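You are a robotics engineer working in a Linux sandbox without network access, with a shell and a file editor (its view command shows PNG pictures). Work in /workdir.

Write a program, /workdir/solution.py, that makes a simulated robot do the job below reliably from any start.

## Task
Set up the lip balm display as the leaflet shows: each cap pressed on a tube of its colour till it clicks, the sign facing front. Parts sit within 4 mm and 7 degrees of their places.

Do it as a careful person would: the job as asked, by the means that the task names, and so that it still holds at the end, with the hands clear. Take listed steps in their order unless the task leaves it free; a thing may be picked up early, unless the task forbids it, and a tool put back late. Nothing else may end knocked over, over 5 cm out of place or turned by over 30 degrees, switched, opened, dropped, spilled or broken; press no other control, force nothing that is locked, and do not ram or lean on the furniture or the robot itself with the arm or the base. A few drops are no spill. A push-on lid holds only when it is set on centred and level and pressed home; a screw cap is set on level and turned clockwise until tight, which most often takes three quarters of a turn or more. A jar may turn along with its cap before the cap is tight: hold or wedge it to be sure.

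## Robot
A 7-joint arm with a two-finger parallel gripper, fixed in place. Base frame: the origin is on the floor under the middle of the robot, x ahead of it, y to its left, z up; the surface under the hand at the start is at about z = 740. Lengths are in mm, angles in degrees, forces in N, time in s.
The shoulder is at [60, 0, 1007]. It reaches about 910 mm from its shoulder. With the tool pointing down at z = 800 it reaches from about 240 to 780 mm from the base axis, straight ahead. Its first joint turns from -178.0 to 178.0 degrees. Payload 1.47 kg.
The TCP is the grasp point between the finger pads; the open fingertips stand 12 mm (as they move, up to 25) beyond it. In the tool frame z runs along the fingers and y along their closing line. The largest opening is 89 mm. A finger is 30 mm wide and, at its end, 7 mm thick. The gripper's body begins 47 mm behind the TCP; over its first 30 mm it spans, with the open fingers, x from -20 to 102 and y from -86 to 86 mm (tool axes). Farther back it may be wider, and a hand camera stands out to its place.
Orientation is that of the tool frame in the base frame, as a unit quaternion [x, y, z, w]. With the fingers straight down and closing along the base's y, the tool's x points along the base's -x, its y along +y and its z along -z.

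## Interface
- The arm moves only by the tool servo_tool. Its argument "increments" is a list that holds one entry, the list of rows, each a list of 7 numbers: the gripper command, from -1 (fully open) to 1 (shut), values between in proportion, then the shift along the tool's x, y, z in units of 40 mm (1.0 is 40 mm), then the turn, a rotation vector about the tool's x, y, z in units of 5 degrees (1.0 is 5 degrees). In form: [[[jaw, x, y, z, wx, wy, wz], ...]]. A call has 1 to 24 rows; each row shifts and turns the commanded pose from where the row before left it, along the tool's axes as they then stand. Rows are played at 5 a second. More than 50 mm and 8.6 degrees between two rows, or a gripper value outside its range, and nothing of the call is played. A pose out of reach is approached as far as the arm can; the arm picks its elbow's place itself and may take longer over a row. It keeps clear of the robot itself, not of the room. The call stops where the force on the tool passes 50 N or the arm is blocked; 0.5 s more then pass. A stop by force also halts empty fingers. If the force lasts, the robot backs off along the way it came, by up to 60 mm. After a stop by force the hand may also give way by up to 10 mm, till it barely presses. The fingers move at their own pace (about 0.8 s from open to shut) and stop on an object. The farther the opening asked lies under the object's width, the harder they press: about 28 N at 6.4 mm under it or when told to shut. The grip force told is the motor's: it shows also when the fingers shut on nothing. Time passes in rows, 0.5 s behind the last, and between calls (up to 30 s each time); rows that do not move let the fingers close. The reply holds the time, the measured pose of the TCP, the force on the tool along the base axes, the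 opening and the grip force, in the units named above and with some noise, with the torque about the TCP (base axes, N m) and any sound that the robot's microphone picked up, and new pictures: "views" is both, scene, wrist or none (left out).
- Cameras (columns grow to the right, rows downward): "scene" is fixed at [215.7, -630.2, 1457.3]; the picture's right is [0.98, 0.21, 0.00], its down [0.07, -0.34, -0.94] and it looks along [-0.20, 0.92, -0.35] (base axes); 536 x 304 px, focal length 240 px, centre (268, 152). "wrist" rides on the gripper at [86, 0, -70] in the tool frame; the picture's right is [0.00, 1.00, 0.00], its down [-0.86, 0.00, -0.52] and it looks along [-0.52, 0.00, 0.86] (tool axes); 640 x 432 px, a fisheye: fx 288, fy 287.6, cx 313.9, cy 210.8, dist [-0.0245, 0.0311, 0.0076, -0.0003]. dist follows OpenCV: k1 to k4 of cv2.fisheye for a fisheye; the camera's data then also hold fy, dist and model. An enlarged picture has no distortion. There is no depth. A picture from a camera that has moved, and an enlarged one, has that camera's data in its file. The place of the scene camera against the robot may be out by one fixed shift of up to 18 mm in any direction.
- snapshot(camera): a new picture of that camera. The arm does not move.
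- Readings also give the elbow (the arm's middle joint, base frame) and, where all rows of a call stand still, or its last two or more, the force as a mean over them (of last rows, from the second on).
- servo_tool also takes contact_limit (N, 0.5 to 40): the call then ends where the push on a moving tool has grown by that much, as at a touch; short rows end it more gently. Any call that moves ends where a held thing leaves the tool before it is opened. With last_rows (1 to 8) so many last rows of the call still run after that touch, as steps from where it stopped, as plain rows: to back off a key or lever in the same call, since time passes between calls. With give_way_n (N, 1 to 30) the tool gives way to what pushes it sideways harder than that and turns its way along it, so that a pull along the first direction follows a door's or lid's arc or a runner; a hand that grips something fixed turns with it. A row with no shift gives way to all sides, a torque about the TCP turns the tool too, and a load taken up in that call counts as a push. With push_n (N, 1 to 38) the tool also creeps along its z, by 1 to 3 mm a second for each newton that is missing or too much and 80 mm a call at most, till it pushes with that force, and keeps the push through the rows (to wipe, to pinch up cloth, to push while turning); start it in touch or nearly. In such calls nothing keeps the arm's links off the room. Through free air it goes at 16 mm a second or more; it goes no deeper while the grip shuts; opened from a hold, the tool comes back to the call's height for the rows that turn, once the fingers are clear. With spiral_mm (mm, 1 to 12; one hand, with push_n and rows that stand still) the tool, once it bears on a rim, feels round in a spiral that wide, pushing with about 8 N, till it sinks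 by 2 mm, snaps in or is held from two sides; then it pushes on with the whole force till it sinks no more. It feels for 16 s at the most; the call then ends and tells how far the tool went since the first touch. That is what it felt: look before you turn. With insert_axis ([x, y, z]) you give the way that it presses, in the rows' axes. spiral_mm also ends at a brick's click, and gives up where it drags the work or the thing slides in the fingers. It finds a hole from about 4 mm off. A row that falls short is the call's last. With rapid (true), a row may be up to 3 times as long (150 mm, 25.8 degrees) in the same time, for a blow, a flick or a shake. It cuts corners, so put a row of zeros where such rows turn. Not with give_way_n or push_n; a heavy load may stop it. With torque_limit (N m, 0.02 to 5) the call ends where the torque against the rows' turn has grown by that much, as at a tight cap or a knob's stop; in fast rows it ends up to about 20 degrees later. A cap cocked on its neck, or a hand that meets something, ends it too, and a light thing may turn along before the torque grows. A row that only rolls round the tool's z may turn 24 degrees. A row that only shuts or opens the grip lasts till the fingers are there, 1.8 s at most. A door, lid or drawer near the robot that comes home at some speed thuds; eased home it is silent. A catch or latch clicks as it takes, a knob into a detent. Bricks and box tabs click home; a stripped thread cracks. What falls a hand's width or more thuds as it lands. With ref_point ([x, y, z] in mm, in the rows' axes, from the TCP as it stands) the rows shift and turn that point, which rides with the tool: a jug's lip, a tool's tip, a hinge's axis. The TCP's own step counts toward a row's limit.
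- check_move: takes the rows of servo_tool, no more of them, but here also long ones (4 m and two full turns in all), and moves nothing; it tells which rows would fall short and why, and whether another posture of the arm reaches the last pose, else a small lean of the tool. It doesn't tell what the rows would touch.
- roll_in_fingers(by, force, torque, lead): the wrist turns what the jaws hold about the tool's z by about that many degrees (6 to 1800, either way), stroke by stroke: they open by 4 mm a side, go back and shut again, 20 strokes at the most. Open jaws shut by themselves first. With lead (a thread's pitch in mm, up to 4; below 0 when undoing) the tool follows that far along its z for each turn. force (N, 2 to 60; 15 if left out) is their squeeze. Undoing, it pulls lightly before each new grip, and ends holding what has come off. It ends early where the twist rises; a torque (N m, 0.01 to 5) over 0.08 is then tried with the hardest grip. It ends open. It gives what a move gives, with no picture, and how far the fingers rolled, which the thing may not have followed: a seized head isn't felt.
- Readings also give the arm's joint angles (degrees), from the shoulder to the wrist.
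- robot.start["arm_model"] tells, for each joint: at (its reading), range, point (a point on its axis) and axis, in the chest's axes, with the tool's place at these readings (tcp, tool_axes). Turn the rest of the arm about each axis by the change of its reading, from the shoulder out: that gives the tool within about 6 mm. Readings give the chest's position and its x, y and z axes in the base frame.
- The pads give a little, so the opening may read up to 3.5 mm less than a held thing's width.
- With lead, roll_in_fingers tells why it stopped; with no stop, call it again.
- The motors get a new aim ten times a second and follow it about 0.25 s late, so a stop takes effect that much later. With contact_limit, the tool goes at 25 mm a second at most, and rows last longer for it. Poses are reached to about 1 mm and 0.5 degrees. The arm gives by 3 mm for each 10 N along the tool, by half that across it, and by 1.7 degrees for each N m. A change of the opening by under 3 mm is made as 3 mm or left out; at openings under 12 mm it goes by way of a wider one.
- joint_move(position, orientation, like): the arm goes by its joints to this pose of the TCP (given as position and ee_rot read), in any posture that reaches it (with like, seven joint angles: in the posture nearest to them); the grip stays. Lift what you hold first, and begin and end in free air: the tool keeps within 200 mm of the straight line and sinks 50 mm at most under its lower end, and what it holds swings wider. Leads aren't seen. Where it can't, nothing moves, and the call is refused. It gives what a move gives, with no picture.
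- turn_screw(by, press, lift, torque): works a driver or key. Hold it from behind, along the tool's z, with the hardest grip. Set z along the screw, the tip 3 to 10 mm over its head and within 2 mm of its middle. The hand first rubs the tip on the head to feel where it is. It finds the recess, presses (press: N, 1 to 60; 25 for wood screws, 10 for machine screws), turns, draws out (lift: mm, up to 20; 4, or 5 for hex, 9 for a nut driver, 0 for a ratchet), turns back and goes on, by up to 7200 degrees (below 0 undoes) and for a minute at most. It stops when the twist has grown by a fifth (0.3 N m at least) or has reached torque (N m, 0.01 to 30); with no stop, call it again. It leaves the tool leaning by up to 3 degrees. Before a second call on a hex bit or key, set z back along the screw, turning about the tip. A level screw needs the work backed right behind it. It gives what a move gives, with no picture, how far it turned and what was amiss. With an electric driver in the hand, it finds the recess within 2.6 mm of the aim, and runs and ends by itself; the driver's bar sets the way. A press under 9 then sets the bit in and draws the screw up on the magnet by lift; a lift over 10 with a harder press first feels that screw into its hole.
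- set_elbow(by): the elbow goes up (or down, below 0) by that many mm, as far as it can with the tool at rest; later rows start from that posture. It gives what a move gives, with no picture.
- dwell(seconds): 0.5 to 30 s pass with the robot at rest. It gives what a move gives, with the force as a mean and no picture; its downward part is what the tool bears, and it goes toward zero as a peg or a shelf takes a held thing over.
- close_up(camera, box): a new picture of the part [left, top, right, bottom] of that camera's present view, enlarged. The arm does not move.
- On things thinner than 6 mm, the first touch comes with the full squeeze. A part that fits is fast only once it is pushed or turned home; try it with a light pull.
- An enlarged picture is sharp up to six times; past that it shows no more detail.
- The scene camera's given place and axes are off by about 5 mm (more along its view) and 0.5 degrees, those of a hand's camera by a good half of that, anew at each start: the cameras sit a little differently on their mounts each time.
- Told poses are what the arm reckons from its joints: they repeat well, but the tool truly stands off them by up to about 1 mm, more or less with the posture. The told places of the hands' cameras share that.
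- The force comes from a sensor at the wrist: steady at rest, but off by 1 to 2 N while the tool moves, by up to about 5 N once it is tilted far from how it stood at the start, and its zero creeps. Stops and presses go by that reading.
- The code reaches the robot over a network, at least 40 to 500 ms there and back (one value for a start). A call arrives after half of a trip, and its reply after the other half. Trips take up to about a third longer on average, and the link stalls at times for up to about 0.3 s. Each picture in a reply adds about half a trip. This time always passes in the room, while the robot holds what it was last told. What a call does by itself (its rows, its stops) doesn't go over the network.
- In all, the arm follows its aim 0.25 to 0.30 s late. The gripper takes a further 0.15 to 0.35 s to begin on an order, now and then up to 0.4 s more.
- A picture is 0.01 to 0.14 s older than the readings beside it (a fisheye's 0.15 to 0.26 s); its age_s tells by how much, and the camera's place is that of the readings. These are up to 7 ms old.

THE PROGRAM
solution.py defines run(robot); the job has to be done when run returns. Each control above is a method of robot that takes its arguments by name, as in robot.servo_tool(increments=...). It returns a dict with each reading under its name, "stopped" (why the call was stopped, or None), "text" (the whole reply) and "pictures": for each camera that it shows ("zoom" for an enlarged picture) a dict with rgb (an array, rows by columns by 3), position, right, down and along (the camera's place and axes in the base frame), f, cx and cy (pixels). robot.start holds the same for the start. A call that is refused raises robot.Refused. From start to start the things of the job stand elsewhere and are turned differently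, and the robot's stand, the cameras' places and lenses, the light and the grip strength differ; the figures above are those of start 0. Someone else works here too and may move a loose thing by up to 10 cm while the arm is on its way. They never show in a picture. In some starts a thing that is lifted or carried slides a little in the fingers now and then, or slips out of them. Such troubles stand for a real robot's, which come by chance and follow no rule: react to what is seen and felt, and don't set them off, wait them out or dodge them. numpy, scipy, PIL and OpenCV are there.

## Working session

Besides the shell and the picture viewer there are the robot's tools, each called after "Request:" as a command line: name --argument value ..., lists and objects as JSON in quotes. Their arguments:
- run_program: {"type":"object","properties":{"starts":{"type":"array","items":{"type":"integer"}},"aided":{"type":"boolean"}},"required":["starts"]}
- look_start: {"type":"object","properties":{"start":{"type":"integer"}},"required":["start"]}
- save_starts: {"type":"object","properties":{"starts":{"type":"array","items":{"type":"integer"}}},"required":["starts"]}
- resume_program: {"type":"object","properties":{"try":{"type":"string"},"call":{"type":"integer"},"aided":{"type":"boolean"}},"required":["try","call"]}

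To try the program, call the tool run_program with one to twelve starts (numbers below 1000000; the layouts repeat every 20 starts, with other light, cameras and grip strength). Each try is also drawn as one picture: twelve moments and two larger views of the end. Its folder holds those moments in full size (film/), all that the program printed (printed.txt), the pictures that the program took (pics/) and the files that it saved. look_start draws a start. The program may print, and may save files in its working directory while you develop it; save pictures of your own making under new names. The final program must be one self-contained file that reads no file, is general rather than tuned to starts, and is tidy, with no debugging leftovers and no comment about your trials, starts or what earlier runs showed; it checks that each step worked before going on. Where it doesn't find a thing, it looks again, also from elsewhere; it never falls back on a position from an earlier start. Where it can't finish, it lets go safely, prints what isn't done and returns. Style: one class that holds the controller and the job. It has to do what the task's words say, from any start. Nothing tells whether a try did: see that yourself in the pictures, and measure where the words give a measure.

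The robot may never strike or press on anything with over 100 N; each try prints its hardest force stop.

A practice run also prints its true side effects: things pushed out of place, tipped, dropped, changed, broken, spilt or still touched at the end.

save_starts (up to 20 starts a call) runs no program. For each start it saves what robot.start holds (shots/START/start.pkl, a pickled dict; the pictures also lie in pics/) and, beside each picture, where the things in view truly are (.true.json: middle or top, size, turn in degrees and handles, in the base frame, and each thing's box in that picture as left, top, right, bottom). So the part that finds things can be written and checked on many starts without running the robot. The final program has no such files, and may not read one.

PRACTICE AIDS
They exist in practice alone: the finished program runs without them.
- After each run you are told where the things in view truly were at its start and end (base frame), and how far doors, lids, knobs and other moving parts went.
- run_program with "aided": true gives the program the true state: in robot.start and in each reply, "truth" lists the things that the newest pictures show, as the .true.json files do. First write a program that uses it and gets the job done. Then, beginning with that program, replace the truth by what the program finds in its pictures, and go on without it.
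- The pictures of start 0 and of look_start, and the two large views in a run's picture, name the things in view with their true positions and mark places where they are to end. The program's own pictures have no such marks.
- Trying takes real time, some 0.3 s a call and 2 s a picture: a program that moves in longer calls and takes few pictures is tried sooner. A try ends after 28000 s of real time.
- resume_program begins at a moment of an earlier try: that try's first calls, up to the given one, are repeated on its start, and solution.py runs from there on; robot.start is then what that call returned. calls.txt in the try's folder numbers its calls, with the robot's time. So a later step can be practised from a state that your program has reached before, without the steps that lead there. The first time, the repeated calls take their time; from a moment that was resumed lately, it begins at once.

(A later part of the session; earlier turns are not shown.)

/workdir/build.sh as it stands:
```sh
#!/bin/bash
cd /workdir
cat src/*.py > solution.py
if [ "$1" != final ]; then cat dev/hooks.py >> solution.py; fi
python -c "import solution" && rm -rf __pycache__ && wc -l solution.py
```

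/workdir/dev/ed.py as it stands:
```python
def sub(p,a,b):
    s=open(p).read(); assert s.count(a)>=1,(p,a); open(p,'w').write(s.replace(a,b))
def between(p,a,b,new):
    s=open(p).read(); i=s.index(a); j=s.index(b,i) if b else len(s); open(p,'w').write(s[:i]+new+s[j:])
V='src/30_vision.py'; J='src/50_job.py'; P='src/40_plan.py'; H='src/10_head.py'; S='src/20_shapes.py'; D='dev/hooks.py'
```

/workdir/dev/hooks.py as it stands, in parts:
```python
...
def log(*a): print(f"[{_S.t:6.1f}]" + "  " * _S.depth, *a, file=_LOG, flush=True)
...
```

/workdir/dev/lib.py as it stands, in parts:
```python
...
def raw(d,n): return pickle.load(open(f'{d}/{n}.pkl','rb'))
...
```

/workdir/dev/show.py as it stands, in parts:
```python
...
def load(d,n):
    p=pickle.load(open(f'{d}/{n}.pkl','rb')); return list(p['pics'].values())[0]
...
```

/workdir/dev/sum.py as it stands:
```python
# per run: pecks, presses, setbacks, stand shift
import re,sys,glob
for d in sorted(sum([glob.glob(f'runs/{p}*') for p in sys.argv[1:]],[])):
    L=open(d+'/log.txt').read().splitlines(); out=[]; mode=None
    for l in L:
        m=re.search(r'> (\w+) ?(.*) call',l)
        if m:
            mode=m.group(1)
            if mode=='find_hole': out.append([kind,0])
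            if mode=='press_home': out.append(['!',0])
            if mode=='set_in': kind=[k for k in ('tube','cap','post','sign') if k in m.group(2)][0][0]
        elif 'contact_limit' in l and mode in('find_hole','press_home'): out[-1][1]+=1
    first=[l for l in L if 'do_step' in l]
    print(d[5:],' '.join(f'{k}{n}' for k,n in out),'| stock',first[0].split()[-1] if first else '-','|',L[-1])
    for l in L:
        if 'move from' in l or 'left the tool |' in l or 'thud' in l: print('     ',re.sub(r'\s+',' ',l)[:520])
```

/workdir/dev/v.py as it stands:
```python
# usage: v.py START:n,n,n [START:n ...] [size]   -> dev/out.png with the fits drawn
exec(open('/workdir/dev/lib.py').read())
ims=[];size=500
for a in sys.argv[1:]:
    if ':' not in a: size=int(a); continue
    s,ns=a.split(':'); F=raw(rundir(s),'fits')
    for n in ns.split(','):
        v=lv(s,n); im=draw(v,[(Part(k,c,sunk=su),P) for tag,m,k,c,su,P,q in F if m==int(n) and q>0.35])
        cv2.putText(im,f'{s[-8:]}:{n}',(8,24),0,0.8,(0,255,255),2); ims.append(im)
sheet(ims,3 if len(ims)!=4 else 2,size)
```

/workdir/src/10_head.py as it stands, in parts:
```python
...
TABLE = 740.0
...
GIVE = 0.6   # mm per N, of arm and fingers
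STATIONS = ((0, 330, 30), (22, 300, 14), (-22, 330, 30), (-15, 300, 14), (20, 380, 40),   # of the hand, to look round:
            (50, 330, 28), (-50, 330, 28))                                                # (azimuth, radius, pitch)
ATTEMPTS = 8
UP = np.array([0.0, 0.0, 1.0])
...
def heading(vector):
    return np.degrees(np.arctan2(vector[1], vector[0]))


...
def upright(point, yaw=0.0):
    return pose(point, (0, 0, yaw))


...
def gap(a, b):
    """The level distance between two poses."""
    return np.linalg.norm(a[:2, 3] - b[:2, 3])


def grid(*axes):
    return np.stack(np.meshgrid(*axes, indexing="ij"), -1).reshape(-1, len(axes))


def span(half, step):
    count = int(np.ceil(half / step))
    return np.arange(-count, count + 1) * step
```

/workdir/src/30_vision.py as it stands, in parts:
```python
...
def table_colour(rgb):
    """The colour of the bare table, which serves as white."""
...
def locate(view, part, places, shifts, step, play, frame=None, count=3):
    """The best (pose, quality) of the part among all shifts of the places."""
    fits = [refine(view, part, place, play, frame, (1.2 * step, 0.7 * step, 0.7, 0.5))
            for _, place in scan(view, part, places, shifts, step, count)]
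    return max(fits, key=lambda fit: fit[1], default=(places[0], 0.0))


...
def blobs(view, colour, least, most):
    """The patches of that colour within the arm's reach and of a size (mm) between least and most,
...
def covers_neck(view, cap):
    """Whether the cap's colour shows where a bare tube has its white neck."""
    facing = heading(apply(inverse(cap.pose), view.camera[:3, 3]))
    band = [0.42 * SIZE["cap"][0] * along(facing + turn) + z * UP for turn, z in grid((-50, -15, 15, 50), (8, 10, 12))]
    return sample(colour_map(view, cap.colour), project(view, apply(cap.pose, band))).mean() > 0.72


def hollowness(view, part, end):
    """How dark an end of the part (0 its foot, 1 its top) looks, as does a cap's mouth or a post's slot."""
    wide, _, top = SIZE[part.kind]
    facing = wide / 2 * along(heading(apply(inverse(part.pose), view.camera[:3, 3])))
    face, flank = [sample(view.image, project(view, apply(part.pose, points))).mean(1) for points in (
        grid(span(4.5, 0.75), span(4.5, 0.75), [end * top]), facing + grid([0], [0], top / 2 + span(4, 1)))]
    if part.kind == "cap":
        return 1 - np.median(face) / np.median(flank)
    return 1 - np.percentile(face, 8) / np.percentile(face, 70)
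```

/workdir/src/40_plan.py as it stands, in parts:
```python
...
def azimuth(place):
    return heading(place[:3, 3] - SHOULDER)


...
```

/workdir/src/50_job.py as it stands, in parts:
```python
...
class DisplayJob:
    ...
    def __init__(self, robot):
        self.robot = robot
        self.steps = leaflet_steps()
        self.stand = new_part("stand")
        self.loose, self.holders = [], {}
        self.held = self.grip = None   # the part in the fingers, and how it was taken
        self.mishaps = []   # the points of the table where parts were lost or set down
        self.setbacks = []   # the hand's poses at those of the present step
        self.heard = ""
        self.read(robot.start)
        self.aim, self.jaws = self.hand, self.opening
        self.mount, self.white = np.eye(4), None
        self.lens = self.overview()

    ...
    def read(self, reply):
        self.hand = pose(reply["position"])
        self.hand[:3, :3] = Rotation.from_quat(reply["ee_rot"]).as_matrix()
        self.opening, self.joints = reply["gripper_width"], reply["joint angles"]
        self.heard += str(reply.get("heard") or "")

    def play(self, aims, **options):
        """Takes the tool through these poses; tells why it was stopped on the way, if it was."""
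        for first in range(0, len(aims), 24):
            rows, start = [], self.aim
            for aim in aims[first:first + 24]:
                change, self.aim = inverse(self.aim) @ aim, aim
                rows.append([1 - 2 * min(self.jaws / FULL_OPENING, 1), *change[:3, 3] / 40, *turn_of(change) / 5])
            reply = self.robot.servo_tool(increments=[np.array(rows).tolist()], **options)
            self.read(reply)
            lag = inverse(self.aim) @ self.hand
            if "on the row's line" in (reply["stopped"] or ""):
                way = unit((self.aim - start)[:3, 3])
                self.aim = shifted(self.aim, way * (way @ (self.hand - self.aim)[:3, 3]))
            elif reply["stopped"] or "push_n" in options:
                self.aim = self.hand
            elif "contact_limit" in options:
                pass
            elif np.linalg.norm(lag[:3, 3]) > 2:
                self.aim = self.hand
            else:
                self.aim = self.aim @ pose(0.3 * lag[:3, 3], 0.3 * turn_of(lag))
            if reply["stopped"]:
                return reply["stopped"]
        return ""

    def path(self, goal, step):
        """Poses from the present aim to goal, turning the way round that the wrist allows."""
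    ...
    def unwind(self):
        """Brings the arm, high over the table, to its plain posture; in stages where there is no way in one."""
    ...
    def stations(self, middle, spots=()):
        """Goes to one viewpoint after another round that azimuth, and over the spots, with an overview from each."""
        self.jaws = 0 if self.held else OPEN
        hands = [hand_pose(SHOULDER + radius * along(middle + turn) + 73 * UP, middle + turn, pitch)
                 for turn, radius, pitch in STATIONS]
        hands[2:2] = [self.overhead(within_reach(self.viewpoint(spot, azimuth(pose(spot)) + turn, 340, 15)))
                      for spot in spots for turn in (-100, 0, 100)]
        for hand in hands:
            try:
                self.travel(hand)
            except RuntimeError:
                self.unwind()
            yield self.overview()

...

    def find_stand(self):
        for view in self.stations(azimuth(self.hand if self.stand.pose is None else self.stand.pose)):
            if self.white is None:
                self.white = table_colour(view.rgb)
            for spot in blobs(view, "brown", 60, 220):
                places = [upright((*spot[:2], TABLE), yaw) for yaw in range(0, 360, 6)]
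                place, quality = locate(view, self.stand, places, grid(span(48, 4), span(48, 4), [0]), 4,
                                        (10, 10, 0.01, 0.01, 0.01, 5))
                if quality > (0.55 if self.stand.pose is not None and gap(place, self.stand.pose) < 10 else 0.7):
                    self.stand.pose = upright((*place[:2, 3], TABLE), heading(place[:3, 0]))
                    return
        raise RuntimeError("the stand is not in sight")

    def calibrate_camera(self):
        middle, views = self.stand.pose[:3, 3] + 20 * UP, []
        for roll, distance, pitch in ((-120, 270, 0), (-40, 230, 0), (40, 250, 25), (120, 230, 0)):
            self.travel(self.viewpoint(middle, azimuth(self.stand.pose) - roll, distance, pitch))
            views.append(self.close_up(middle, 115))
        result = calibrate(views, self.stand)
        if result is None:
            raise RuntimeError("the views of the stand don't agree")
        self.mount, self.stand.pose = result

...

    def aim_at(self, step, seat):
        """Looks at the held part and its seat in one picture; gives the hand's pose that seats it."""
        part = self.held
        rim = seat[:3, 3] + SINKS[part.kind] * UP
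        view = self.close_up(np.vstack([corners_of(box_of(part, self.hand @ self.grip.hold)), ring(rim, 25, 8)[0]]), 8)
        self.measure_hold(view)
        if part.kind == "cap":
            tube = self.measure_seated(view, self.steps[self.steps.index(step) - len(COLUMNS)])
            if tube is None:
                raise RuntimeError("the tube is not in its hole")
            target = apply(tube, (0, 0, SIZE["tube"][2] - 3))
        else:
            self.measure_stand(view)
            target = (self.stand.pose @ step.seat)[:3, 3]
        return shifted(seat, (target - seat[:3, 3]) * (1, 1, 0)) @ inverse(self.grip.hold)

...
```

```bash
cd /workdir && python dev/sum.py 036; cut -c1-230 runs/036_start78/log.txt | head -70; python dev/v.py 78:1,2,3,4,5,6 500
```

```text
036_start76 t1 t1 t1 c1 !1 c1 !1 c1 !1 t1 t1 t1 c1 !1 c1 !1 c2 !1 p3 p5 s2 | stock 66 | [ 809.0] end cpu 262
      [ 299.3] call 177 {} p [602.6, -7.9, 801.9] F [-0.3, -0.2, -0.4] w 0.0 q7 -1.0 | row 3: the held thing left the tool | 
      [ 299.3] move from [602.5 -7.9 786.4] yaw -4.3 lean 179.8 to [602.5 -7.9 801.8] yaw -4.3 lean 179.8 at [602.6 -7.9 801.9] yaw -4.4 lean 179.7 stretch 467 bend 0.68 [8.0, 26.5, -9.6, 111.0, 6.5, 42.8, -1.0] [236.0, 16.1, 1245.9] time_s: 299.3 position: [602.6, -7.9, 801.9] ee_rot: [0.999, -0.038, 0.002, -0.002] wrist_force: [-0.3, -0.2, -0.4] moment: [0.03, -0.03, -0.01] gripper_width: 0.0 grip_force: 19.7 joint angles: [8.0, 26.5, -9.6, 111.0, 6.5, 42.8, -1.0] elbow: [236.0, 16.1, 1245.9] joints allow a turn about 
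036_start77 t1 t1 t1 c1 !1 c1 !1 c1 !1 t1 t1 t1 c1 !1 c1 !1 c1 !1 p1 p5 s2 !1 | stock 39 | [ 635.9] end cpu 62
036_start78  | stock - | [ 224.0] end cpu 24
      [ 113.5] move from [-199. -151.1 1079.6] yaw -149.8 lean 166.0 to [-260.5 78.5 1080. ] yaw 166.2 lean 150.0 at [-232.1 -30. 1080. ] yaw 16.9 lean 157.6 stretch 457 bend 0.98 [-124.9, -22.1, -37.4, 113.4, -11.6, 107.0, -175.5] [75.0, 76.9, 1294.0] time_s: 113.5 position: [-232.1, -30.0, 1080.0] ee_rot: [0.97, 0.144, 0.192, -0.029] wrist_force: [0.0, 0.1, 0.1] moment: [-0.01, 0.03, -0.01] gripper_width: 25.1 grip_force: 0.2 joint angles: [-124.9, -22.1, -37.4, 113.4, -11.6, 107.0, -175.5] elbow: [75.0, 76.9, 1294.0] 
      [ 134.1] move from [-205.1 -140.5 1080. ] yaw -152.1 lean 166.0 to [-257.1 91.5 1080. ] yaw 163.9 lean 150.0 at [-232.5 -17.6 1080. ] yaw 15.0 lean 157.7 stretch 456 bend 0.98 [-125.7, -22.7, -38.5, 113.5, -12.1, 107.0, -175.4] [76.8, 80.0, 1293.0] time_s: 134.1 position: [-232.5, -17.6, 1080.0] ee_rot: [0.973, 0.128, 0.192, -0.024] wrist_force: [0.3, 0.3, -0.1] moment: [-0.04, 0.06, -0.02] gripper_width: 25.1 grip_force: 0.0 joint angles: [-125.7, -22.7, -38.5, 113.5, -12.1, 107.0, -175.4] elbow: [76.8, 80.0, 1293
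      [ 154.5] move from [-210.3 -129.7 1080.1] yaw -154.3 lean 166.0 to [-253.2 104. 1080. ] yaw 161.6 lean 150.0 at [-232.6 -6.6 1079.8] yaw 11.9 lean 157.7 stretch 456 bend 0.98 [-125.9, -23.4, -40.1, 113.5, -12.4, 107.2, -173.9] [79.0, 84.0, 1291.9] time_s: 154.5 position: [-232.6, -6.6, 1079.8] ee_rot: [0.976, 0.101, 0.193, -0.018] wrist_force: [0.2, 0.2, 0.1] moment: [-0.03, 0.06, -0.01] gripper_width: 25.1 grip_force: 0.0 joint angles: [-125.9, -23.4, -40.1, 113.5, -12.4, 107.2, -173.9] elbow: [79.0, 84.0, 1291.9]
      [ 174.7] move from [-215.5 -118.6 1080. ] yaw -156.6 lean 166.0 to [-248.7 116.7 1080. ] yaw 159.3 lean 150.0 at [-233.5 6.9 1080. ] yaw 11.7 lean 157.2 stretch 457 bend 0.98 [-126.0, -23.5, -41.3, 113.1, -13.7, 107.8, -175.1] [79.0, 86.0, 1291.0] time_s: 174.7 position: [-233.5, 6.9, 1080.0] ee_rot: [0.975, 0.1, 0.196, -0.022] wrist_force: [0.3, 0.1, 0.3] moment: [-0.01, 0.08, -0.01] gripper_width: 25.1 grip_force: 0.1 joint angles: [-126.0, -23.5, -41.3, 113.1, -13.7, 107.8, -175.1] elbow: [79.0, 86.0, 1291.0] ou
036_start79 t1 t1 t1 c1 !1 c1 !1 c1 !1 t1 t1 t1 c1 !1 c1 !1 c1 !1 p7 p1 s2 | stock 86 | [ 698.5] end cpu 106
036_start80 t1 t1 t1 c1 !1 c2 !1 c1 !1 t1 t1 t1 c1 !1 c1 !1 c1 !1 p4 p6 s2 | stock 42 | [ 711.6] end cpu 62
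036_start81 t1 t1 t1 c1 c1 !1 c1 !1 t1 t1 t1 c1 !1 c1 !1 c1 !1 p3 p1 s2 | stock 41 | [ 682.7] end cpu 71
036_start82 t1 t1 t1 c1 !1 c1 !1 c1 !1 t1 t1 t1 c1 !1 c1 !1 c1 !1 p4 p4 s2 | stock 74 | [ 924.5] end cpu 103
036_start83 t1 t1 t1 c1 !1 c1 !1 c1 !1 t1 t1 t2 c1 !1 c1 !1 c1 !1 p4 p5 s2 !1 | stock 75 | [ 778.4] end cpu 91
036_start84 t1 t1 t1 c1 !1 c1 !1 c1 !1 t1 t1 t1 c8 !1 c1 !1 c1 !1 p3 p2 s2 | stock 39 | [ 614.7] end cpu 64
036_start85 t1 t1 t1 c1 !1 c3 !1 c1 !1 t1 t1 t1 c1 c1 !1 c1 !1 p1 p3 s2 | stock 77 | [ 918.5] end cpu 133
      [ 329.2] call 192 {} p [506.3, 99.5, 812.1] F [-0.3, 0.9, 0.6] w 0.0 q7 -31.6 | row 5: the held thing left the tool | 
      [ 329.2] move from [511.5 34.3 805.4] yaw 29.5 lean 168.0 to [488. 324.7 887.8] yaw 49.4 lean 168.0 at [506.3 99.5 812.1] yaw 34.2 lean 168.1 stretch 337 bend 0.39 [7.0, 7.5, 4.9, 140.8, 10.3, 20.9, -31.6] [148.9, 15.1, 1290.9] time_s: 329.2 position: [506.3, 99.5, 812.1] ee_rot: [0.951, 0.292, 0.1, -0.029] wrist_force: [-0.3, 0.9, 0.6] moment: [-0.13, -0.03, -0.02] gripper_width: 0.0 grip_force: 22.4 joint angles: [7.0, 7.5, 4.9, 140.8, 10.3, 20.9, -31.6] elbow: [148.9, 15.1, 1290.9] joints allow a turn about the 
[   0.0] > unwind call 1
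[   5.3] > find_stand call 3
[  15.6]   loc v4 stand  [471.  202.2 740. ] yaw 75.1 lean 0.0 q 0.57 
[  18.7]   loc v5 stand  [472.2 203.7 740. ] yaw 76.3 lean 0.0 q 0.55 
[  23.5]   loc v6 stand  [476.6 212.  740. ] yaw -104.7 lean 0.0 q 0.52 
[  28.1]   loc v7 stand  [474.6 218.5 740. ] yaw 74.4 lean 0.0 q 0.52 
[  34.5]   !! the stand is not in sight
[  34.5] > get_clear call 17
[  38.0]   > unwind call 19
[  41.1] > find_stand call 21
[  46.6]   loc v10 stand  [470.1 202.3 740. ] yaw 76.3 lean 0.0 q 0.59 
[  61.8]   > unwind call 33
[  73.1]   !! the stand is not in sight
[  73.1] > get_clear call 37
[  75.5]   > unwind call 39
[  77.9] > find_stand call 41
[  97.8]   !! the stand is not in sight
[  97.8] > get_clear call 55
[ 100.1]   > unwind call 57
[ 102.8] > find_stand call 59
[ 113.5]   move from [-199.  -151.1 1079.6] yaw -149.8 lean 166.0 to [-260.5   78.5 1080. ] yaw 166.2 lean 150.0 at [-232.1  -30.  1080. ] yaw 16.9 lean 157.6 stretch 457 bend 0.98 [-124.9, -22.1, -37.4, 113.4, -11.6, 107.0, -175.
[ 113.5]   > unwind call 65
[ 116.4]     REFUSED servo_tool row 1 steps farther than a row can; nothing moved [-147.3, -31.0, -30.8, 123.1, 4.9, 94.1, -115.1]
[ 116.4] > get_clear call 66
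[ 118.8]   > unwind call 68
[ 123.0] > find_stand call 70
[ 134.1]   move from [-205.1 -140.5 1080. ] yaw -152.1 lean 166.0 to [-257.1   91.5 1080. ] yaw 163.9 lean 150.0 at [-232.5  -17.6 1080. ] yaw 15.0 lean 157.7 stretch 456 bend 0.98 [-125.7, -22.7, -38.5, 113.5, -12.1, 107.0, -175.
[ 134.1]   > unwind call 76
[ 136.8]     REFUSED servo_tool row 1 steps farther than a row can; nothing moved [-145.2, -29.3, -33.3, 120.8, 2.9, 96.7, -122.2]
[ 136.8] > get_clear call 77
[ 139.1]   > unwind call 79
[ 143.3] > find_stand call 81
[ 154.5]   move from [-210.3 -129.7 1080.1] yaw -154.3 lean 166.0 to [-253.2  104.  1080. ] yaw 161.6 lean 150.0 at [-232.6   -6.6 1079.8] yaw 11.9 lean 157.7 stretch 456 bend 0.98 [-125.9, -23.4, -40.1, 113.5, -12.4, 107.2, -173.
[ 154.5]   > unwind call 87
[ 156.8]     REFUSED servo_tool row 1 steps farther than a row can; nothing moved [-140.9, -28.6, -37.2, 118.7, 0.3, 99.1, -129.0]
[ 156.8] > get_clear call 88
[ 159.1]   > unwind call 90
[ 163.4] > find_stand call 92
[ 174.7]   move from [-215.5 -118.6 1080. ] yaw -156.6 lean 166.0 to [-248.7  116.7 1080. ] yaw 159.3 lean 150.0 at [-233.5    6.9 1080. ] yaw 11.7 lean 157.2 stretch 457 bend 0.98 [-126.0, -23.5, -41.3, 113.1, -13.7, 107.8, -175.
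[ 174.7]   > unwind call 98
[ 177.0]     REFUSED servo_tool row 1 steps farther than a row can; nothing moved [-141.9, -26.4, -38.1, 116.9, -0.2, 101.0, -134.8]
[ 177.0] > get_clear call 99
[ 179.3]   > unwind call 101
[ 188.2] > find_stand call 103
[ 198.7]   REFUSED servo_tool row 1 steps farther than a row can; nothing moved [61.2, -87.5, 35.9, 114.1, 54.9, 154.7, 174.3]
[ 198.7] > withdraw  call 107
[ 198.7]   > unwind call 107
[ 210.8]     REFUSED joint_move it found no way there; nothing moved [152.6, -30.9, 19.9, 123.0, 25.4, 97.4, -125.4]
[ 224.0] end cpu 24
```

View /workdir/dev/out.png

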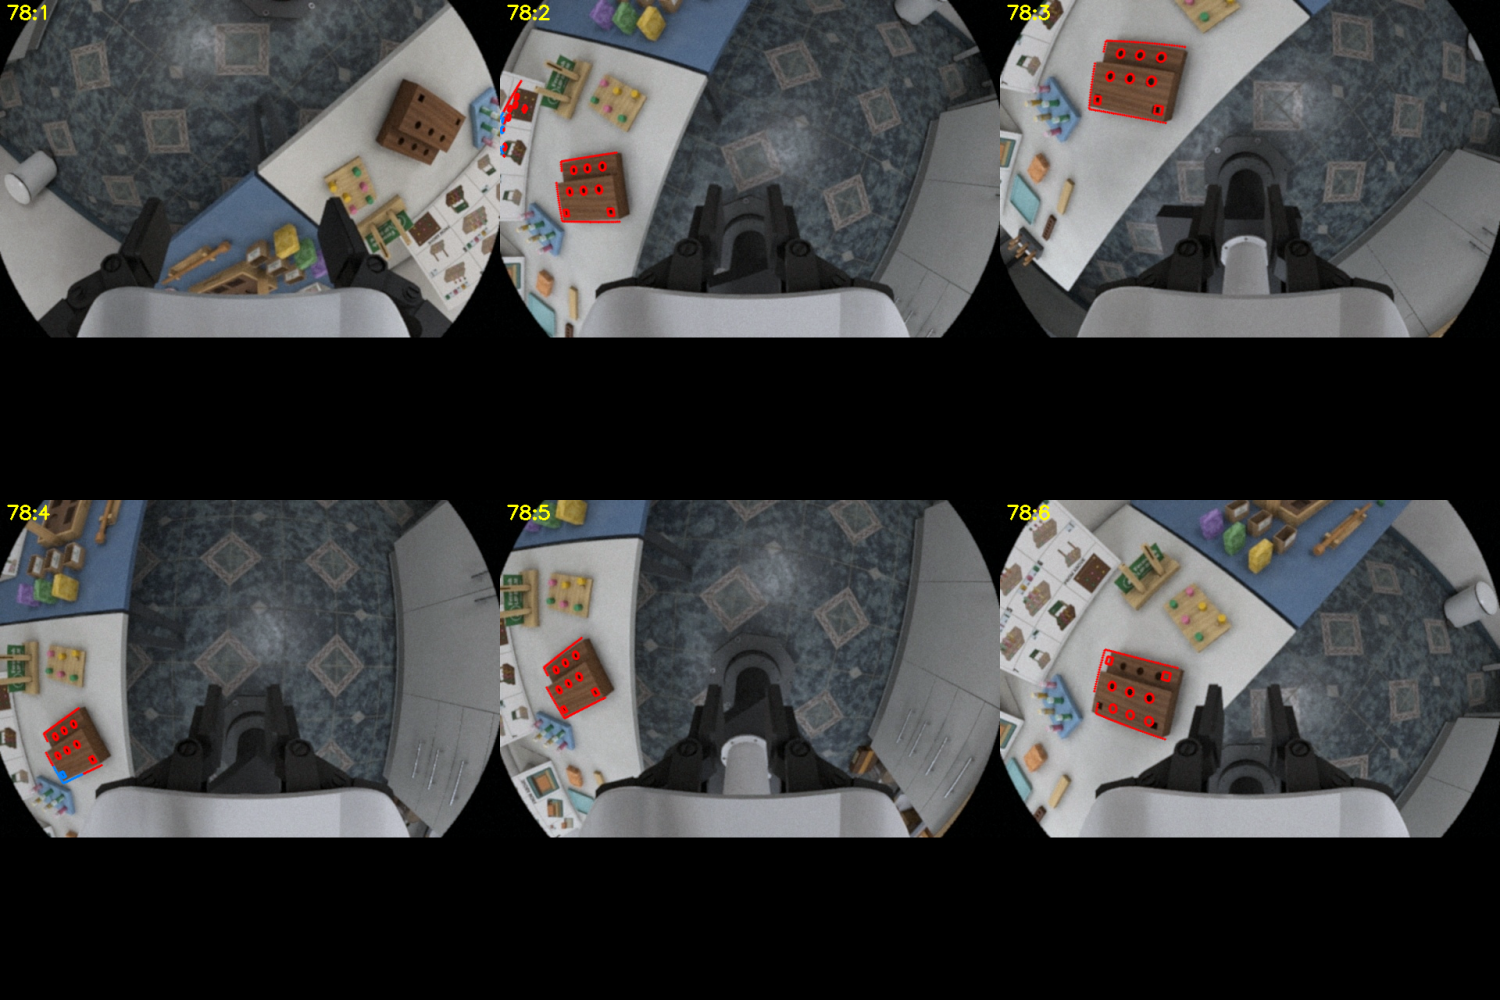

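```bash
cd /workdir && grep -c REFUSED runs/036*/log.txt runs/023*/log.txt | grep -v ":0"; for s in 79 82; do grep -B4 -m1 '!! the tube' runs/036_start$s/log.txt | cut -c1-200; done; grep -B8 -m1 '!! the sign' runs/036_start85/log.txt | cut -c1-200
cat > dev/st0.py <<'EOF'
import re,sys,glob
for s in sys.argv[1:]:
    d=sorted(glob.glob(f'runs/*_start{s}'))[-1]; L=open(d+'/log.txt').read().splitlines(); print('==',d)
    i=next(k for k,l in enumerate(L) if '> take_stock' in l); j=next(k for k,l in enumerate(L) if '> do_step' in l)
    for l in L[i:j]:
        m=re.search(r'loc v(\d+) (\w+) (\w*) ?\[(.*)\] yaw (\S+) lean (\S+) q (\S+)',l)
        if m and float(m.group(7))>0.6: print(m.group(1),m.group(2),m.group(3),[round(float(x)) for x in m.group(4).split()],m.group(6),m.group(7),end=' | ')
    print()
EOF
python dev/st0.py 76 79 83 85 82
```

```text
runs/036_start78/log.txt:6
[ 445.9]   > set_in mint cap of the front row call 271
[ 452.9]     hold v103 cap mint [228.6 473.5 832.5] yaw -57.4 lean 0.2 q 1.00 
[ 452.9]        hold [ 0.36 -0.   30.1 ] -> [ 1.41  1.17 30.09] turn [-0.02  0.02 -0.  ]
[ 452.9]     loc v103 tube mint [226.1 474.5 750. ] yaw -87.6 lean 0.2 q 0.69 
[ 452.9]     !! the tube is not in its hole
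[ 744.9]   > set_in honey cap of the front row call 357
[ 750.8]     hold v112 cap honey [518.3 170.4 833. ] yaw 44.4 lean 0.3 q 1.00 
[ 750.8]        hold [-0.19 -0.   30.5 ] -> [ 0.25  0.03 30.5 ] turn [-0.03  0.02  0.  ]
[ 750.8]     loc v112 tube honey [520.3 170.2 750. ] yaw -45.6 lean 0.1 q 0.72 
[ 750.8]     !! the tube is not in its hole
[ 830.9]       call 449 {'contact_limit': 5.0} p [459.7, 369.6, 910.2] F [-0.5, 0.8, 0.7] w 14.0 q7 -21.5 | row 5: touch | 
[ 836.4]       call 451 {'contact_limit': 5.0} p [459.4, 369.9, 882.2] F [-0.5, 0.6, 1.5] w 14.0 q7 -21.4 | row 17: touch | 
[ 836.4]     > release call 451
[ 840.3]   > inspect right post call 453
[ 840.3]     loc v148 post  [458.4 369.7 762. ] yaw -115.5 lean 0.1 q 0.99 
[ 840.3] > do_step sign  call 454
[ 840.3]   > pick sign  call 454
[ 846.4]     loc v149 sign  [718.4 243.9 746. ] yaw -22.4 lean 8.3 q 0.25 
[ 846.4]     !! the sign is not where it was
== runs/036_start76
10 tube mint [355, 411, 745] 0.0 0.78 | 10 tube mint [401, 430, 745] 0.0 0.83 | 7 block blue [394, 452, 740] 0.0 0.86 | 10 tube rose [448, 449, 745] 0.0 0.91 | 10 tube rose [337, 454, 745] 0.0 0.85 | 10 tube honey [384, 472, 745] 0.0 0.88 | 10 tube honey [430, 491, 745] 0.0 0.90 | 8 cap mint [639, 96, 748] 0.0 0.87 | 9 cap mint [572, 12, 748] 0.0 0.79 | 10 cap mint [355, 410, 760] 0.0 0.63 | 7 board wood [620, 45, 740] 0.0 0.92 | 8 cap rose [604, 61, 748] 0.0 0.87 | 8 cap rose [672, 64, 748] 0.0 0.92 | 9 cap honey [601, -7, 748] 0.0 0.90 | 8 cap honey [645, 10, 748] 0.0 0.83 | 8 cap honey [650, 7, 740] 0.0 0.96 | 18 sign  [763, 210, 746] 3.3 0.65 | 22 tube mint [355, 409, 745] 0.0 0.79 | 21 cap mint [572, 11, 748] 0.0 0.81 | 24 post  [710, 208, 744] 0.0 0.94 | 26 post  [731, -54, 744] 0.0 0.62 | 32 post  [712, 210, 744] 0.0 0.75 | 32 sign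  [757, 208, 746] 3.7 0.90 | 36 sign  [757, 208, 746] 3.7 0.87 | 37 sign  [754, 205, 746] 7.0 0.65 | 38 sign  [757, 208, 746] 3.8 0.87 | 46 post  [746, 163, 744] 0.0 0.94 | 46 post  [709, 210, 744] 0.0 0.90 | 44 rack wood [739, 198, 740] 0.0 0.80 | 46 sign  [753, 207, 746] 4.6 0.98 | 
== runs/036_start79
9 tube mint [120, 472, 745] 0.0 0.76 | 9 tube mint [134, 520, 745] 0.0 0.76 | 9 tube mint [133, 522, 740] 0.0 0.67 | 9 tube rose [148, 568, 745] 0.0 0.93 | 9 tube rose [75, 485, 745] 0.0 0.93 | 7 block blue [112, 528, 740] 0.0 0.85 | 9 tube honey [90, 533, 745] 0.0 0.91 | 9 tube honey [104, 581, 745] 0.0 0.96 | 8 cap mint [423, 432, 748] 0.0 0.85 | 10 cap mint [418, 319, 748] 0.0 0.92 | 7 board wood [449, 384, 740] 0.0 0.85 | 8 cap rose [427, 382, 748] 0.0 0.90 | 8 cap rose [468, 436, 748] 0.0 0.87 | 8 cap honey [473, 386, 748] 0.0 0.77 | 8 cap honey [477, 336, 748] 0.0 0.87 | 17 post  [423, 560, 744] 0.0 0.88 | 18 post  [424, 560, 744] 0.0 0.94 | 15 post  [773, 474, 744] 0.0 0.70 | 15 post  [773, 474, 744] 0.0 0.70 | 24 tube mint [121, 470, 745] 0.0 0.88 | 24 tube mint [135, 518, 745] 0.0 0.85 | 27 tube mint [135, 518, 745] 0.0 0.88 | 25 cap honey [475, 384, 748] 0.0 0.87 | 29 post  [425, 558, 744] 0.0 0.94 | 32 sign  [656, 463, 746] 8.0 0.62 | 36 tube mint [134, 523, 745] 0.0 0.92 | 38 post  [425, 562, 744] 0.0 0.75 | 38 sign  [451, 600, 746] 3.9 0.72 | 43 sign  [451, 600, 746] 4.0 0.69 | 53 post  [421, 558, 744] 0.0 0.86 | 53 post  [480, 564, 744] 0.0 0.67 | 51 rack wood [449, 578, 740] 0.0 0.85 | 53 sign  [446, 595, 746] 4.4 1.00 | 58 post  [480, 561, 744] 0.0 0.68 | 58 post  [479, 561, 744] 0.0 0.70 | 64 post  [487, 572, 744] 0.0 0.71 | 
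== runs/036_start83
9 tube mint [278, 496, 745] 0.0 0.81 | 9 tube mint [258, 449, 745] 0.0 0.94 | 7 block blue [257, 505, 740] 0.0 0.80 | 9 tube rose [297, 542, 745] 0.0 0.91 | 9 tube rose [216, 467, 745] 0.0 0.81 | 9 tube honey [255, 559, 745] 0.0 0.97 | 9 tube honey [236, 513, 745] 0.0 0.89 | 8 cap mint [513, 272, 748] 0.0 0.96 | 10 cap mint [462, 203, 748] 0.0 0.90 | 7 board wood [514, 222, 740] 0.0 0.84 | 8 cap rose [498, 238, 748] 0.0 0.88 | 8 cap rose [567, 238, 748] 0.0 0.92 | 8 cap honey [530, 204, 748] 0.0 0.94 | 10 cap honey [494, 170, 748] 0.0 1.00 | 11 post  [696, 291, 744] 0.0 0.90 | 14 post  [696, 291, 744] 0.0 0.89 | 11 post  [664, 342, 744] 0.0 0.81 | 7 rack wood [693, 326, 740] 0.0 0.85 | 11 sign  [710, 335, 746] 3.2 0.72 | 11 sign  [710, 335, 746] 3.2 0.72 | 20 tube mint [278, 497, 745] 0.0 0.85 | 21 tube mint [278, 497, 745] 0.0 0.88 | 20 tube rose [216, 468, 745] 0.0 0.79 | 23 post  [664, 344, 744] 0.0 0.77 | 23 post  [680, 292, 744] 0.0 0.61 | 23 sign  [714, 334, 746] 3.2 0.70 | 23 sign  [714, 334, 746] 3.2 0.70 | 32 tube mint [277, 495, 745] 0.0 0.82 | 33 post  [655, 336, 744] 0.0 0.80 | 34 post  [658, 338, 744] 0.0 0.76 | 36 post  [645, 329, 744] 0.0 0.80 | 37 post  [643, 328, 744] 0.0 0.79 | 54 post  [666, 342, 744] 0.0 0.84 | 54 sign  [708, 335, 746] 5.8 0.95 | 
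== runs/036_start85
8 tube mint [378, 440, 745] 0.0 0.93 | 8 tube mint [335, 414, 745] 0.0 0.81 | 7 block blue [367, 460, 740] 0.0 0.87 | 8 tube rose [422, 465, 745] 0.0 0.94 | 8 tube rose [312, 454, 745] 0.0 0.87 | 8 tube honey [355, 479, 745] 0.0 0.93 | 8 tube honey [398, 504, 745] 0.0 0.94 | 8 cap mint [334, 424, 760] 0.0 0.62 | 8 cap mint [336, 409, 760] 0.0 0.62 | 9 cap mint [594, 129, 748] 0.0 0.83 | 10 cap mint [510, 75, 748] 0.0 0.81 | 7 board wood [564, 84, 740] 0.0 0.97 | 9 cap rose [538, 112, 748] 0.0 0.88 | 9 cap rose [619, 91, 748] 0.0 0.94 | 9 cap honey [577, 64, 748] 0.0 0.90 | 10 cap honey [517, 37, 748] 0.0 0.94 | 11 post  [679, 250, 744] 0.0 0.89 | 16 sign  [724, 254, 746] 4.3 0.76 | 20 tube mint [335, 415, 745] 0.0 0.99 | 21 cap mint [510, 77, 748] 0.0 0.96 | 23 post  [723, 210, 744] 0.0 0.94 | 23 post  [708, 215, 744] 0.0 0.65 | 23 post  [683, 248, 744] 0.0 0.62 | 25 post  [790, 14, 744] 0.0 0.63 | 19 rack wood [711, 244, 740] 0.0 0.86 | 23 sign  [724, 254, 746] 4.1 0.64 | 23 sign  [736, 225, 746] 9.6 0.68 | 23 sign  [725, 255, 746] 4.2 0.91 | 23 sign  [734, 256, 746] 2.5 0.68 | 30 post  [677, 249, 744] 0.0 0.87 | 31 post  [677, 249, 744] 0.0 0.81 | 33 post  [677, 249, 744] 0.0 0.85 | 34 post  [677, 249, 744] 0.0 0.81 | 39 sign  [721, 252, 746] 5.4 0.75 | 40 sign  [724, 254, 746] 3.0 0.80 | 41 sign  [724, 254, 746] 2.8 0.85 | 42 sign  [724, 254, 746] 2.9 0.83 | 43 sign  [722, 252, 746] 3.2 0.77 | 44 sign  [724, 254, 746] 2.9 0.80 | 57 post  [682, 249, 744] 0.0 0.86 | 57 sign  [728, 251, 746] 4.0 0.73 | 
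== runs/036_start82
9 tube mint [348, 296, 745] 0.0 0.92 | 9 tube mint [301, 280, 745] 0.0 0.92 | 7 block blue [341, 319, 740] 0.0 0.91 | 9 tube rose [395, 312, 745] 0.0 0.82 | 9 tube rose [286, 323, 745] 0.0 0.89 | 9 tube honey [380, 356, 745] 0.0 0.92 | 9 tube honey [333, 340, 745] 0.0 0.91 | 10 cap mint [637, 73, 748] 0.0 0.87 | 7 board wood [604, 30, 740] 0.0 0.93 | 8 cap rose [593, 49, 748] 0.0 0.92 | 10 cap rose [659, 32, 748] 0.0 0.88 | 8 cap honey [615, 9, 748] 0.0 0.94 | 8 cap honey [571, -15, 748] 0.0 0.94 | 12 post  [732, 115, 744] 0.0 0.94 | 18 post  [732, 115, 744] 0.0 0.93 | 12 post  [702, 168, 744] 0.0 0.90 | 7 rack wood [731, 150, 740] 0.0 0.86 | 12 sign  [759, 160, 746] 6.2 0.81 | 21 sign  [759, 160, 746] 6.3 0.87 | 27 post  [703, 168, 744] 0.0 0.96 | 27 sign  [741, 159, 746] 7.9 0.68 | 27 sign  [747, 158, 746] 4.6 0.95 | 27 sign  [748, 156, 746] 4.5 0.95 | 25 cap mint [521, 77, 748] 90.0 0.94 | 27 cap mint [779, 114, 766] 90.0 0.64 | 39 sign  [742, 156, 746] 7.5 0.71 | 40 sign  [746, 158, 746] 3.7 1.00 | 34 sign  [746, 158, 746] 3.4 1.00 | 41 sign  [746, 158, 746] 3.7 1.00 | 42 sign  [744, 157, 746] 5.3 0.68 | 43 sign  [746, 158, 746] 3.7 1.00 | 31 cap mint [520, 77, 748] 90.0 0.79 | 49 sign  [757, 165, 746] 5.9 0.64 | 49 sign  [761, 159, 746] 5.7 0.70 | 53 sign  [749, 159, 746] 5.2 0.75 | 
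```

```bash
cd /workdir && cat > /tmp/t.py <<'EOF'
import re,glob,numpy as np
R={}
for d in sorted(glob.glob('runs/03[3-6]_*')+glob.glob('runs/02[3-9]_*')):
    L=open(d+'/log.txt').read().splitlines(); aided=any('err [' in l for l in L)
    for i,l in enumerate(L[:-1]):
        m=re.search(r'loc v(\d+) (\w+) .* q (\S+) ?(?:err \[(.*?)\])?',L[i+1])
        if not m: continue
        tag='inspect' if '> inspect' in l else 'aim' if '   hold [' in l else None
        if not tag: continue
        q=float(m.group(3)); ok=(np.linalg.norm([float(x) for x in m.group(4).split()])<8) if m.group(4) else (not aided and q>0.5)
        R.setdefault((tag,m.group(2),bool(ok)),[]).append(q)
for k,v in sorted(R.items()): v=np.sort(v); print(k,len(v),v[:6],np.median(v),v[-6:])
EOF
python /tmp/t.py; python dev/v.py 79:103 82:112 85:149 500
```

```text
Traceback (most recent call last):
  File "/tmp/t.py", line 4, in <module>
    L=open(d+'/log.txt').read().splitlines(); aided=any('err [' in l for l in L)
      ~~~~^^^^^^^^^^^^^^
FileNotFoundError: [Errno 2] No such file or directory: 'runs/024_start58/log.txt'
```

View /workdir/dev/out.png

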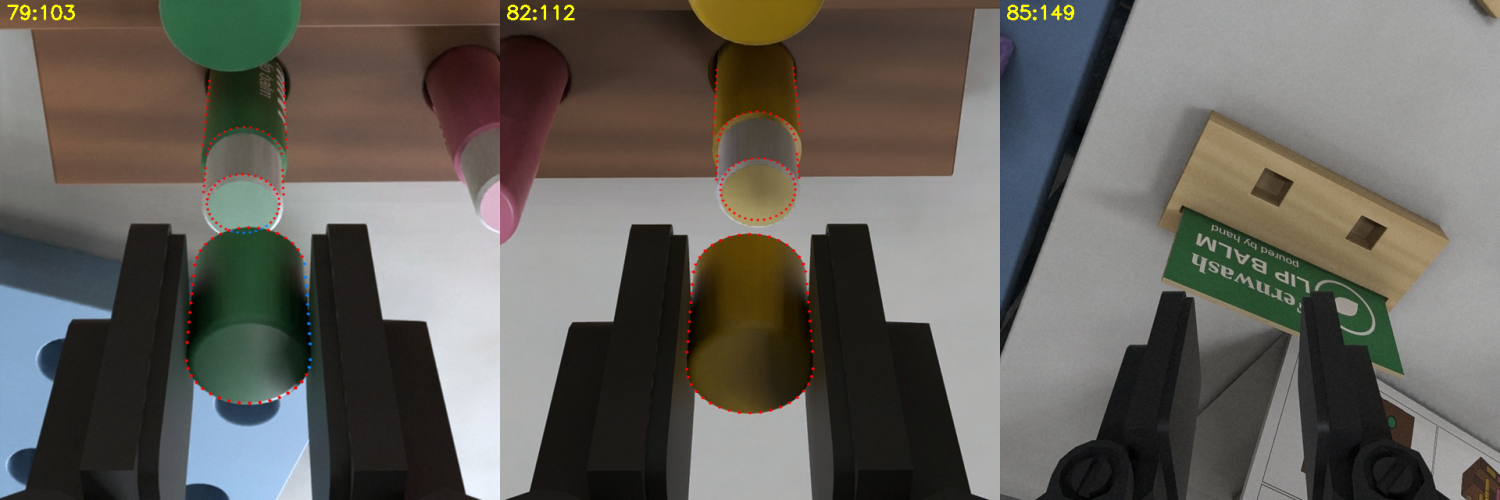

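```bash
cd /workdir && sed -i "s/for d in sorted(glob.glob('runs\/03\[3-6\]_\*')+glob.glob('runs\/02\[3-9\]_\*')):/for d in sorted(glob.glob('runs\/03[0-6]_*')+glob.glob('runs\/02[35-9]_*')):/" /tmp/t.py && python /tmp/t.py
```

```text
Traceback (most recent call last):
  File "/tmp/t.py", line 4, in <module>
    L=open(d+'/log.txt').read().splitlines(); aided=any('err [' in l for l in L)
      ~~~~^^^^^^^^^^^^^^
FileNotFoundError: [Errno 2] No such file or directory: 'runs/031_start65/log.txt'
```

```bash
cd /workdir && sed -i "s/^    L=open(d+'\/log.txt')/    if not glob.glob(d+'\/log.txt'): continue\n&/" /tmp/t.py && python /tmp/t.py
```

```text
('aim', 'stand', False) 1 [0.] 0.0 [0.]
('aim', 'stand', True) 244 [0.61 0.73 0.74 0.75 0.76 0.78] 0.96 [1. 1. 1. 1. 1. 1.]
('aim', 'tube', True) 160 [0.69 0.72 0.8  0.82 0.84 0.85] 0.99 [1. 1. 1. 1. 1. 1.]
('inspect', 'cap', False) 55 [0.   0.   0.   0.   0.28 0.29] 0.44 [0.78 0.81 0.81 0.83 0.85 0.87]
('inspect', 'cap', True) 158 [0.77 0.83 0.88 0.88 0.9  0.9 ] 0.98 [1. 1. 1. 1. 1. 1.]
('inspect', 'post', False) 68 [0. 0. 0. 0. 0. 0.] 0.0 [0.   0.07 0.07 0.08 0.08 0.11]
('inspect', 'post', True) 60 [0.71 0.75 0.77 0.77 0.78 0.78] 0.91 [0.97 0.98 0.99 0.99 0.99 0.99]
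('inspect', 'sign', False) 3 [0. 0. 0.] 0.0 [0. 0. 0.]
('inspect', 'sign', True) 21 [0.74 0.91 0.91 0.94 0.95 0.95] 0.97 [1. 1. 1. 1. 1. 1.]
('inspect', 'tube', False) 90 [0. 0. 0. 0. 0. 0.] 0.0 [0. 0. 0. 0. 0. 0.]
('inspect', 'tube', True) 163 [0.9  0.92 0.92 0.93 0.93 0.93] 0.99 [1. 1. 1. 1. 1. 1.]
```

```bash
cd /workdir && cat > /tmp/e.py <<'EOF'
exec(open('dev/ed.py').read())
between(J,'''        if part.kind == "cap":
            return part.pose if quality > 0.6''','\n    def aim_at(','''        return part.pose if quality > 0.5 and (part.kind != "cap" or covers_neck(view, part)) else None
''')
between(H,'STATIONS = ','ATTEMPTS','''STATIONS = ((0, 330, 30), (-15, 420, 45), (22, 300, 14), (-22, 330, 30),   # of the hand, to look round:
            (-15, 300, 14), (20, 400, 45), (50, 330, 28), (-50, 330, 28))  # (azimuth, radius, pitch)
''')
sub(J,'''        for first in range(0, len(aims), 24):
            rows, start = [], self.aim
            for aim in aims[first:first + 24]:''','''        for first in range(0, max(len(aims) - 1, 1), 23):
            rows, start = [], self.aim
            for aim in aims[first:first + 24]:''')
sub(J,'''            except RuntimeError:
                self.unwind()
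            yield''','''            except (RuntimeError, self.robot.Refused):
                self.unwind()
            yield''')
between(J,'    def find_stand(self):','    def calibrate_camera(','''    def find_stand(self, hunch=0.4):
        """Looks round the present outlook, and turns toward anything that fits better than the hunch."""
        for view in self.stations(self.outlook):
            if self.white is None:
                self.white = table_colour(view.rgb)
            for spot in blobs(view, "brown", 60, 220):
                places = [upright((*spot[:2], TABLE), yaw) for yaw in range(0, 360, 6)]
                place, quality = locate(view, self.stand, places, grid(span(48, 4), span(48, 4), [0]), 4,
                                        (10, 10, 0.01, 0.01, 0.01, 5))
                if quality > (0.55 if self.stand.pose is not None and gap(place, self.stand.pose) < 10 else 0.7):
                    self.stand.pose, self.outlook = upright((*place[:2, 3], TABLE), heading(place[:3, 0])), azimuth(place)
                    return
                if quality > hunch and abs(azimuth(place) - self.outlook) > 15:
                    self.outlook = np.clip(azimuth(place), -90, 90)
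                    return self.find_stand(quality + 0.03)
        self.outlook = (self.outlook + 155) % 180 - 90 if self.stand.pose is None else azimuth(self.stand.pose)
        raise RuntimeError("the stand is not in sight")

''')
sub(J,'''        self.mount, self.white = np.eye(4), None
''','''        self.outlook = azimuth(self.hand)   # at which the stand is expected
        self.mount, self.white = np.eye(4), None
''')
EOF
python /tmp/e.py && ./build.sh && cat > /tmp/t.py <<'EOF'
import pickle,numpy as np
for s in range(20):
    r=pickle.load(open(f'shots/{s}/start.pkl','rb')); p=np.array(r['position']); print(s,p,round(np.degrees(np.arctan2(p[1],p[0]-60))),r['ee_rot'])
EOF
python /tmp/t.py; head -5 runs/036_start78/calls.txt | cut -c1-200; grep -n "white" src/*.py
```

```text
1628 solution.py
0 [ 393.2  361.4 1053.9] 47 [0.0, 1.0, 0.0, 0.0]
1 [ 172.5 -360.3 1039.4] -73 [0.0, 1.0, -0.001, 0.0]
2 [ 364.8  180.1 1014. ] 31 [-0.001, 1.0, -0.001, 0.0]
3 [  53.6  359.9 1055.9] 91 [-0.001, 1.0, -0.001, 0.001]
4 [4.7360e+02 3.0000e-01 1.0422e+03] 0 [0.0, 1.0, -0.001, 0.0]
5 [ 333.9  134.9 1033.2] 26 [0.001, 1.0, 0.0, 0.0]
6 [ 387.3   60.  1057.2] 10 [0.001, 1.0, 0.0, -0.001]
7 [ 438.3  -16.2 1018.8] -2 [0.001, 1.0, 0.0, 0.001]
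8 [ 418.4  -36.6 1101.6] -6 [0.0, 1.0, 0.0, 0.0]
9 [ 448.7 -112.4 1038.7] -16 [0.0, 1.0, 0.001, 0.0]
10 [ 424.2  183.6 1096.7] 27 [0.0, 1.0, 0.001, 0.0]
11 [ 391.4  -10.3 1102.8] -2 [0.001, 1.0, 0.0, 0.0]
12 [ 277.8  452.4 1015.2] 64 [0.0, 1.0, 0.0, 0.0]
13 [ 257.5 -272.5 1099.3] -54 [0.0, 1.0, 0.0, 0.0]
14 [ 393.9   31.9 1104.9] 5 [0.001, 1.0, -0.001, -0.001]
15 [ 469.5  238.8 1013.7] 30 [0.0, 1.0, 0.0, 0.0]
16 [ 339.7  400.8 1027. ] 55 [-0.001, 1.0, -0.001, 0.0]
17 [ 441.6 -300.4 1031.5] -38 [-0.001, 1.0, 0.0, 0.001]
18 [ 433.3  -39.7 1047. ] -6 [0.001, 1.0, -0.001, 0.0]
19 [ 422.2  308.4 1064.2] 40 [0.0, 1.0, 0.0, 0.0]
1 0.1 s snapshot
2 1.5 s servo_tool
3 5.3 s joint_move
4 7.2 s servo_tool
5 7.3 s snapshot
src/30_vision.py:5:    """The colour of the bare table, which serves as white."""
src/30_vision.py:8:    white, limit = np.array([0.05, -0.08]), 0.2
src/30_vision.py:10:        grey = (np.linalg.norm(tint - white, axis=1) < limit) & (pixels[:, 1] > np.median(pixels[:, 1]))
src/30_vision.py:13:        white, limit = np.median(tint[grey], 0), 0.08
src/30_vision.py:17:def make_view(picture, mount, white, hand, opening, boxes):
src/30_vision.py:27:        rgb=picture["rgb"], image=(picture["rgb"] / white).astype(np.float32))
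src/30_vision.py:255:    """Whether the cap's colour shows where a bare tube has its white neck."""
src/50_job.py:58:        self.mount, self.white = np.eye(4), None
src/50_job.py:204:        white = table_colour(picture["rgb"]) if self.white is None else self.white
src/50_job.py:205:        return make_view(picture, self.mount, white, self.hand, self.opening, self.screens())
src/50_job.py:219:        return make_view(picture, self.mount, self.white, self.hand, self.opening, self.screens())
src/50_job.py:258:            if self.white is None:
src/50_job.py:259:                self.white = table_colour(view.rgb)
```

```bash
cd /workdir && cat > /tmp/e.py <<'EOF'
exec(open('dev/ed.py').read())
between(J,'    def find_stand(self, hunch','    def calibrate_camera(','''    def find_stand(self, hunch=0.4):
        """Looks round the present outlook, and turns toward anything aside that fits better than the hunch."""
        for view in self.stations(self.outlook):
            for spot in blobs(view, "brown", 60, 220):
                places = [upright((*spot[:2], TABLE), yaw) for yaw in range(0, 360, 6)]
                place, quality = locate(view, self.stand, places, grid(span(48, 4), span(48, 4), [0]), 4,
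                                        (10, 10, 0.01, 0.01, 0.01, 5))
                if quality > hunch and abs(azimuth(place) - self.outlook) > 20:
                    self.outlook = np.clip(azimuth(place), -90, 90)
                    return self.find_stand(quality + 0.03)
                if quality > (0.55 if self.stand.pose is not None and gap(place, self.stand.pose) < 10 else 0.7):
                    self.stand.pose, self.outlook = upright((*place[:2, 3], TABLE), heading(place[:3, 0])), azimuth(place)
                    self.white = table_colour(view.rgb) if self.white is None else self.white
                    return
        self.outlook = (self.outlook + 155) % 180 - 90 if self.stand.pose is None else azimuth(self.stand.pose)
        raise RuntimeError("the stand is not in sight")

''')
EOF
python /tmp/e.py && ./build.sh && cat > /tmp/t.py <<'EOF'
exec(open('/workdir/dev/lib.py').read())
seen={}
for d in sorted(glob.glob('runs/0[23]*')):
    if not os.path.exists(d+'/v001.pkl'): continue
    s=int(d.split('start')[1]); h=raw(d,'v001')['hand']; seen[s]=(s%20,s,round(azimuth(h)),h[:3,3].round(0).tolist())
for v in sorted(seen.values()): print(v[:3],end=' ')
EOF
python /tmp/t.py
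```

```text
1627 solution.py
(0, 40, 60) (0, 60, 82) (0, 80, 55) (1, 41, 24) (1, 61, 15) (1, 81, -56) (2, 42, 58) (2, 62, 42) (2, 82, 7) (3, 43, 25) (3, 63, 84) (3, 83, 6) (4, 24, 38) (4, 44, 25) (4, 64, 58) (4, 84, 56) (5, 25, -19) (5, 45, 7) (5, 65, 49) (5, 85, 44) (6, 66, -53) (7, 27, -52) (7, 47, -48) (7, 67, -75) (8, 48, 79) (8, 68, 51) (9, 49, 68) (9, 69, 29) (10, 50, 18) (10, 70, 83) (11, 51, -23) (11, 71, -49) (12, 32, 35) (12, 52, 59) (12, 72, 4) (13, 33, 17) (13, 53, -28) (13, 73, -42) (14, 34, 39) (14, 54, 34) (14, 74, 35) (15, 35, -3) (15, 55, 19) (15, 75, 41) (16, 36, 51) (16, 56, 27) (16, 76, 43) (17, 37, -45) (17, 57, -7) (17, 77, -9) (18, 38, -6) (18, 58, -17) (18, 78, -22) (19, 39, 70) (19, 79, 74) 
```

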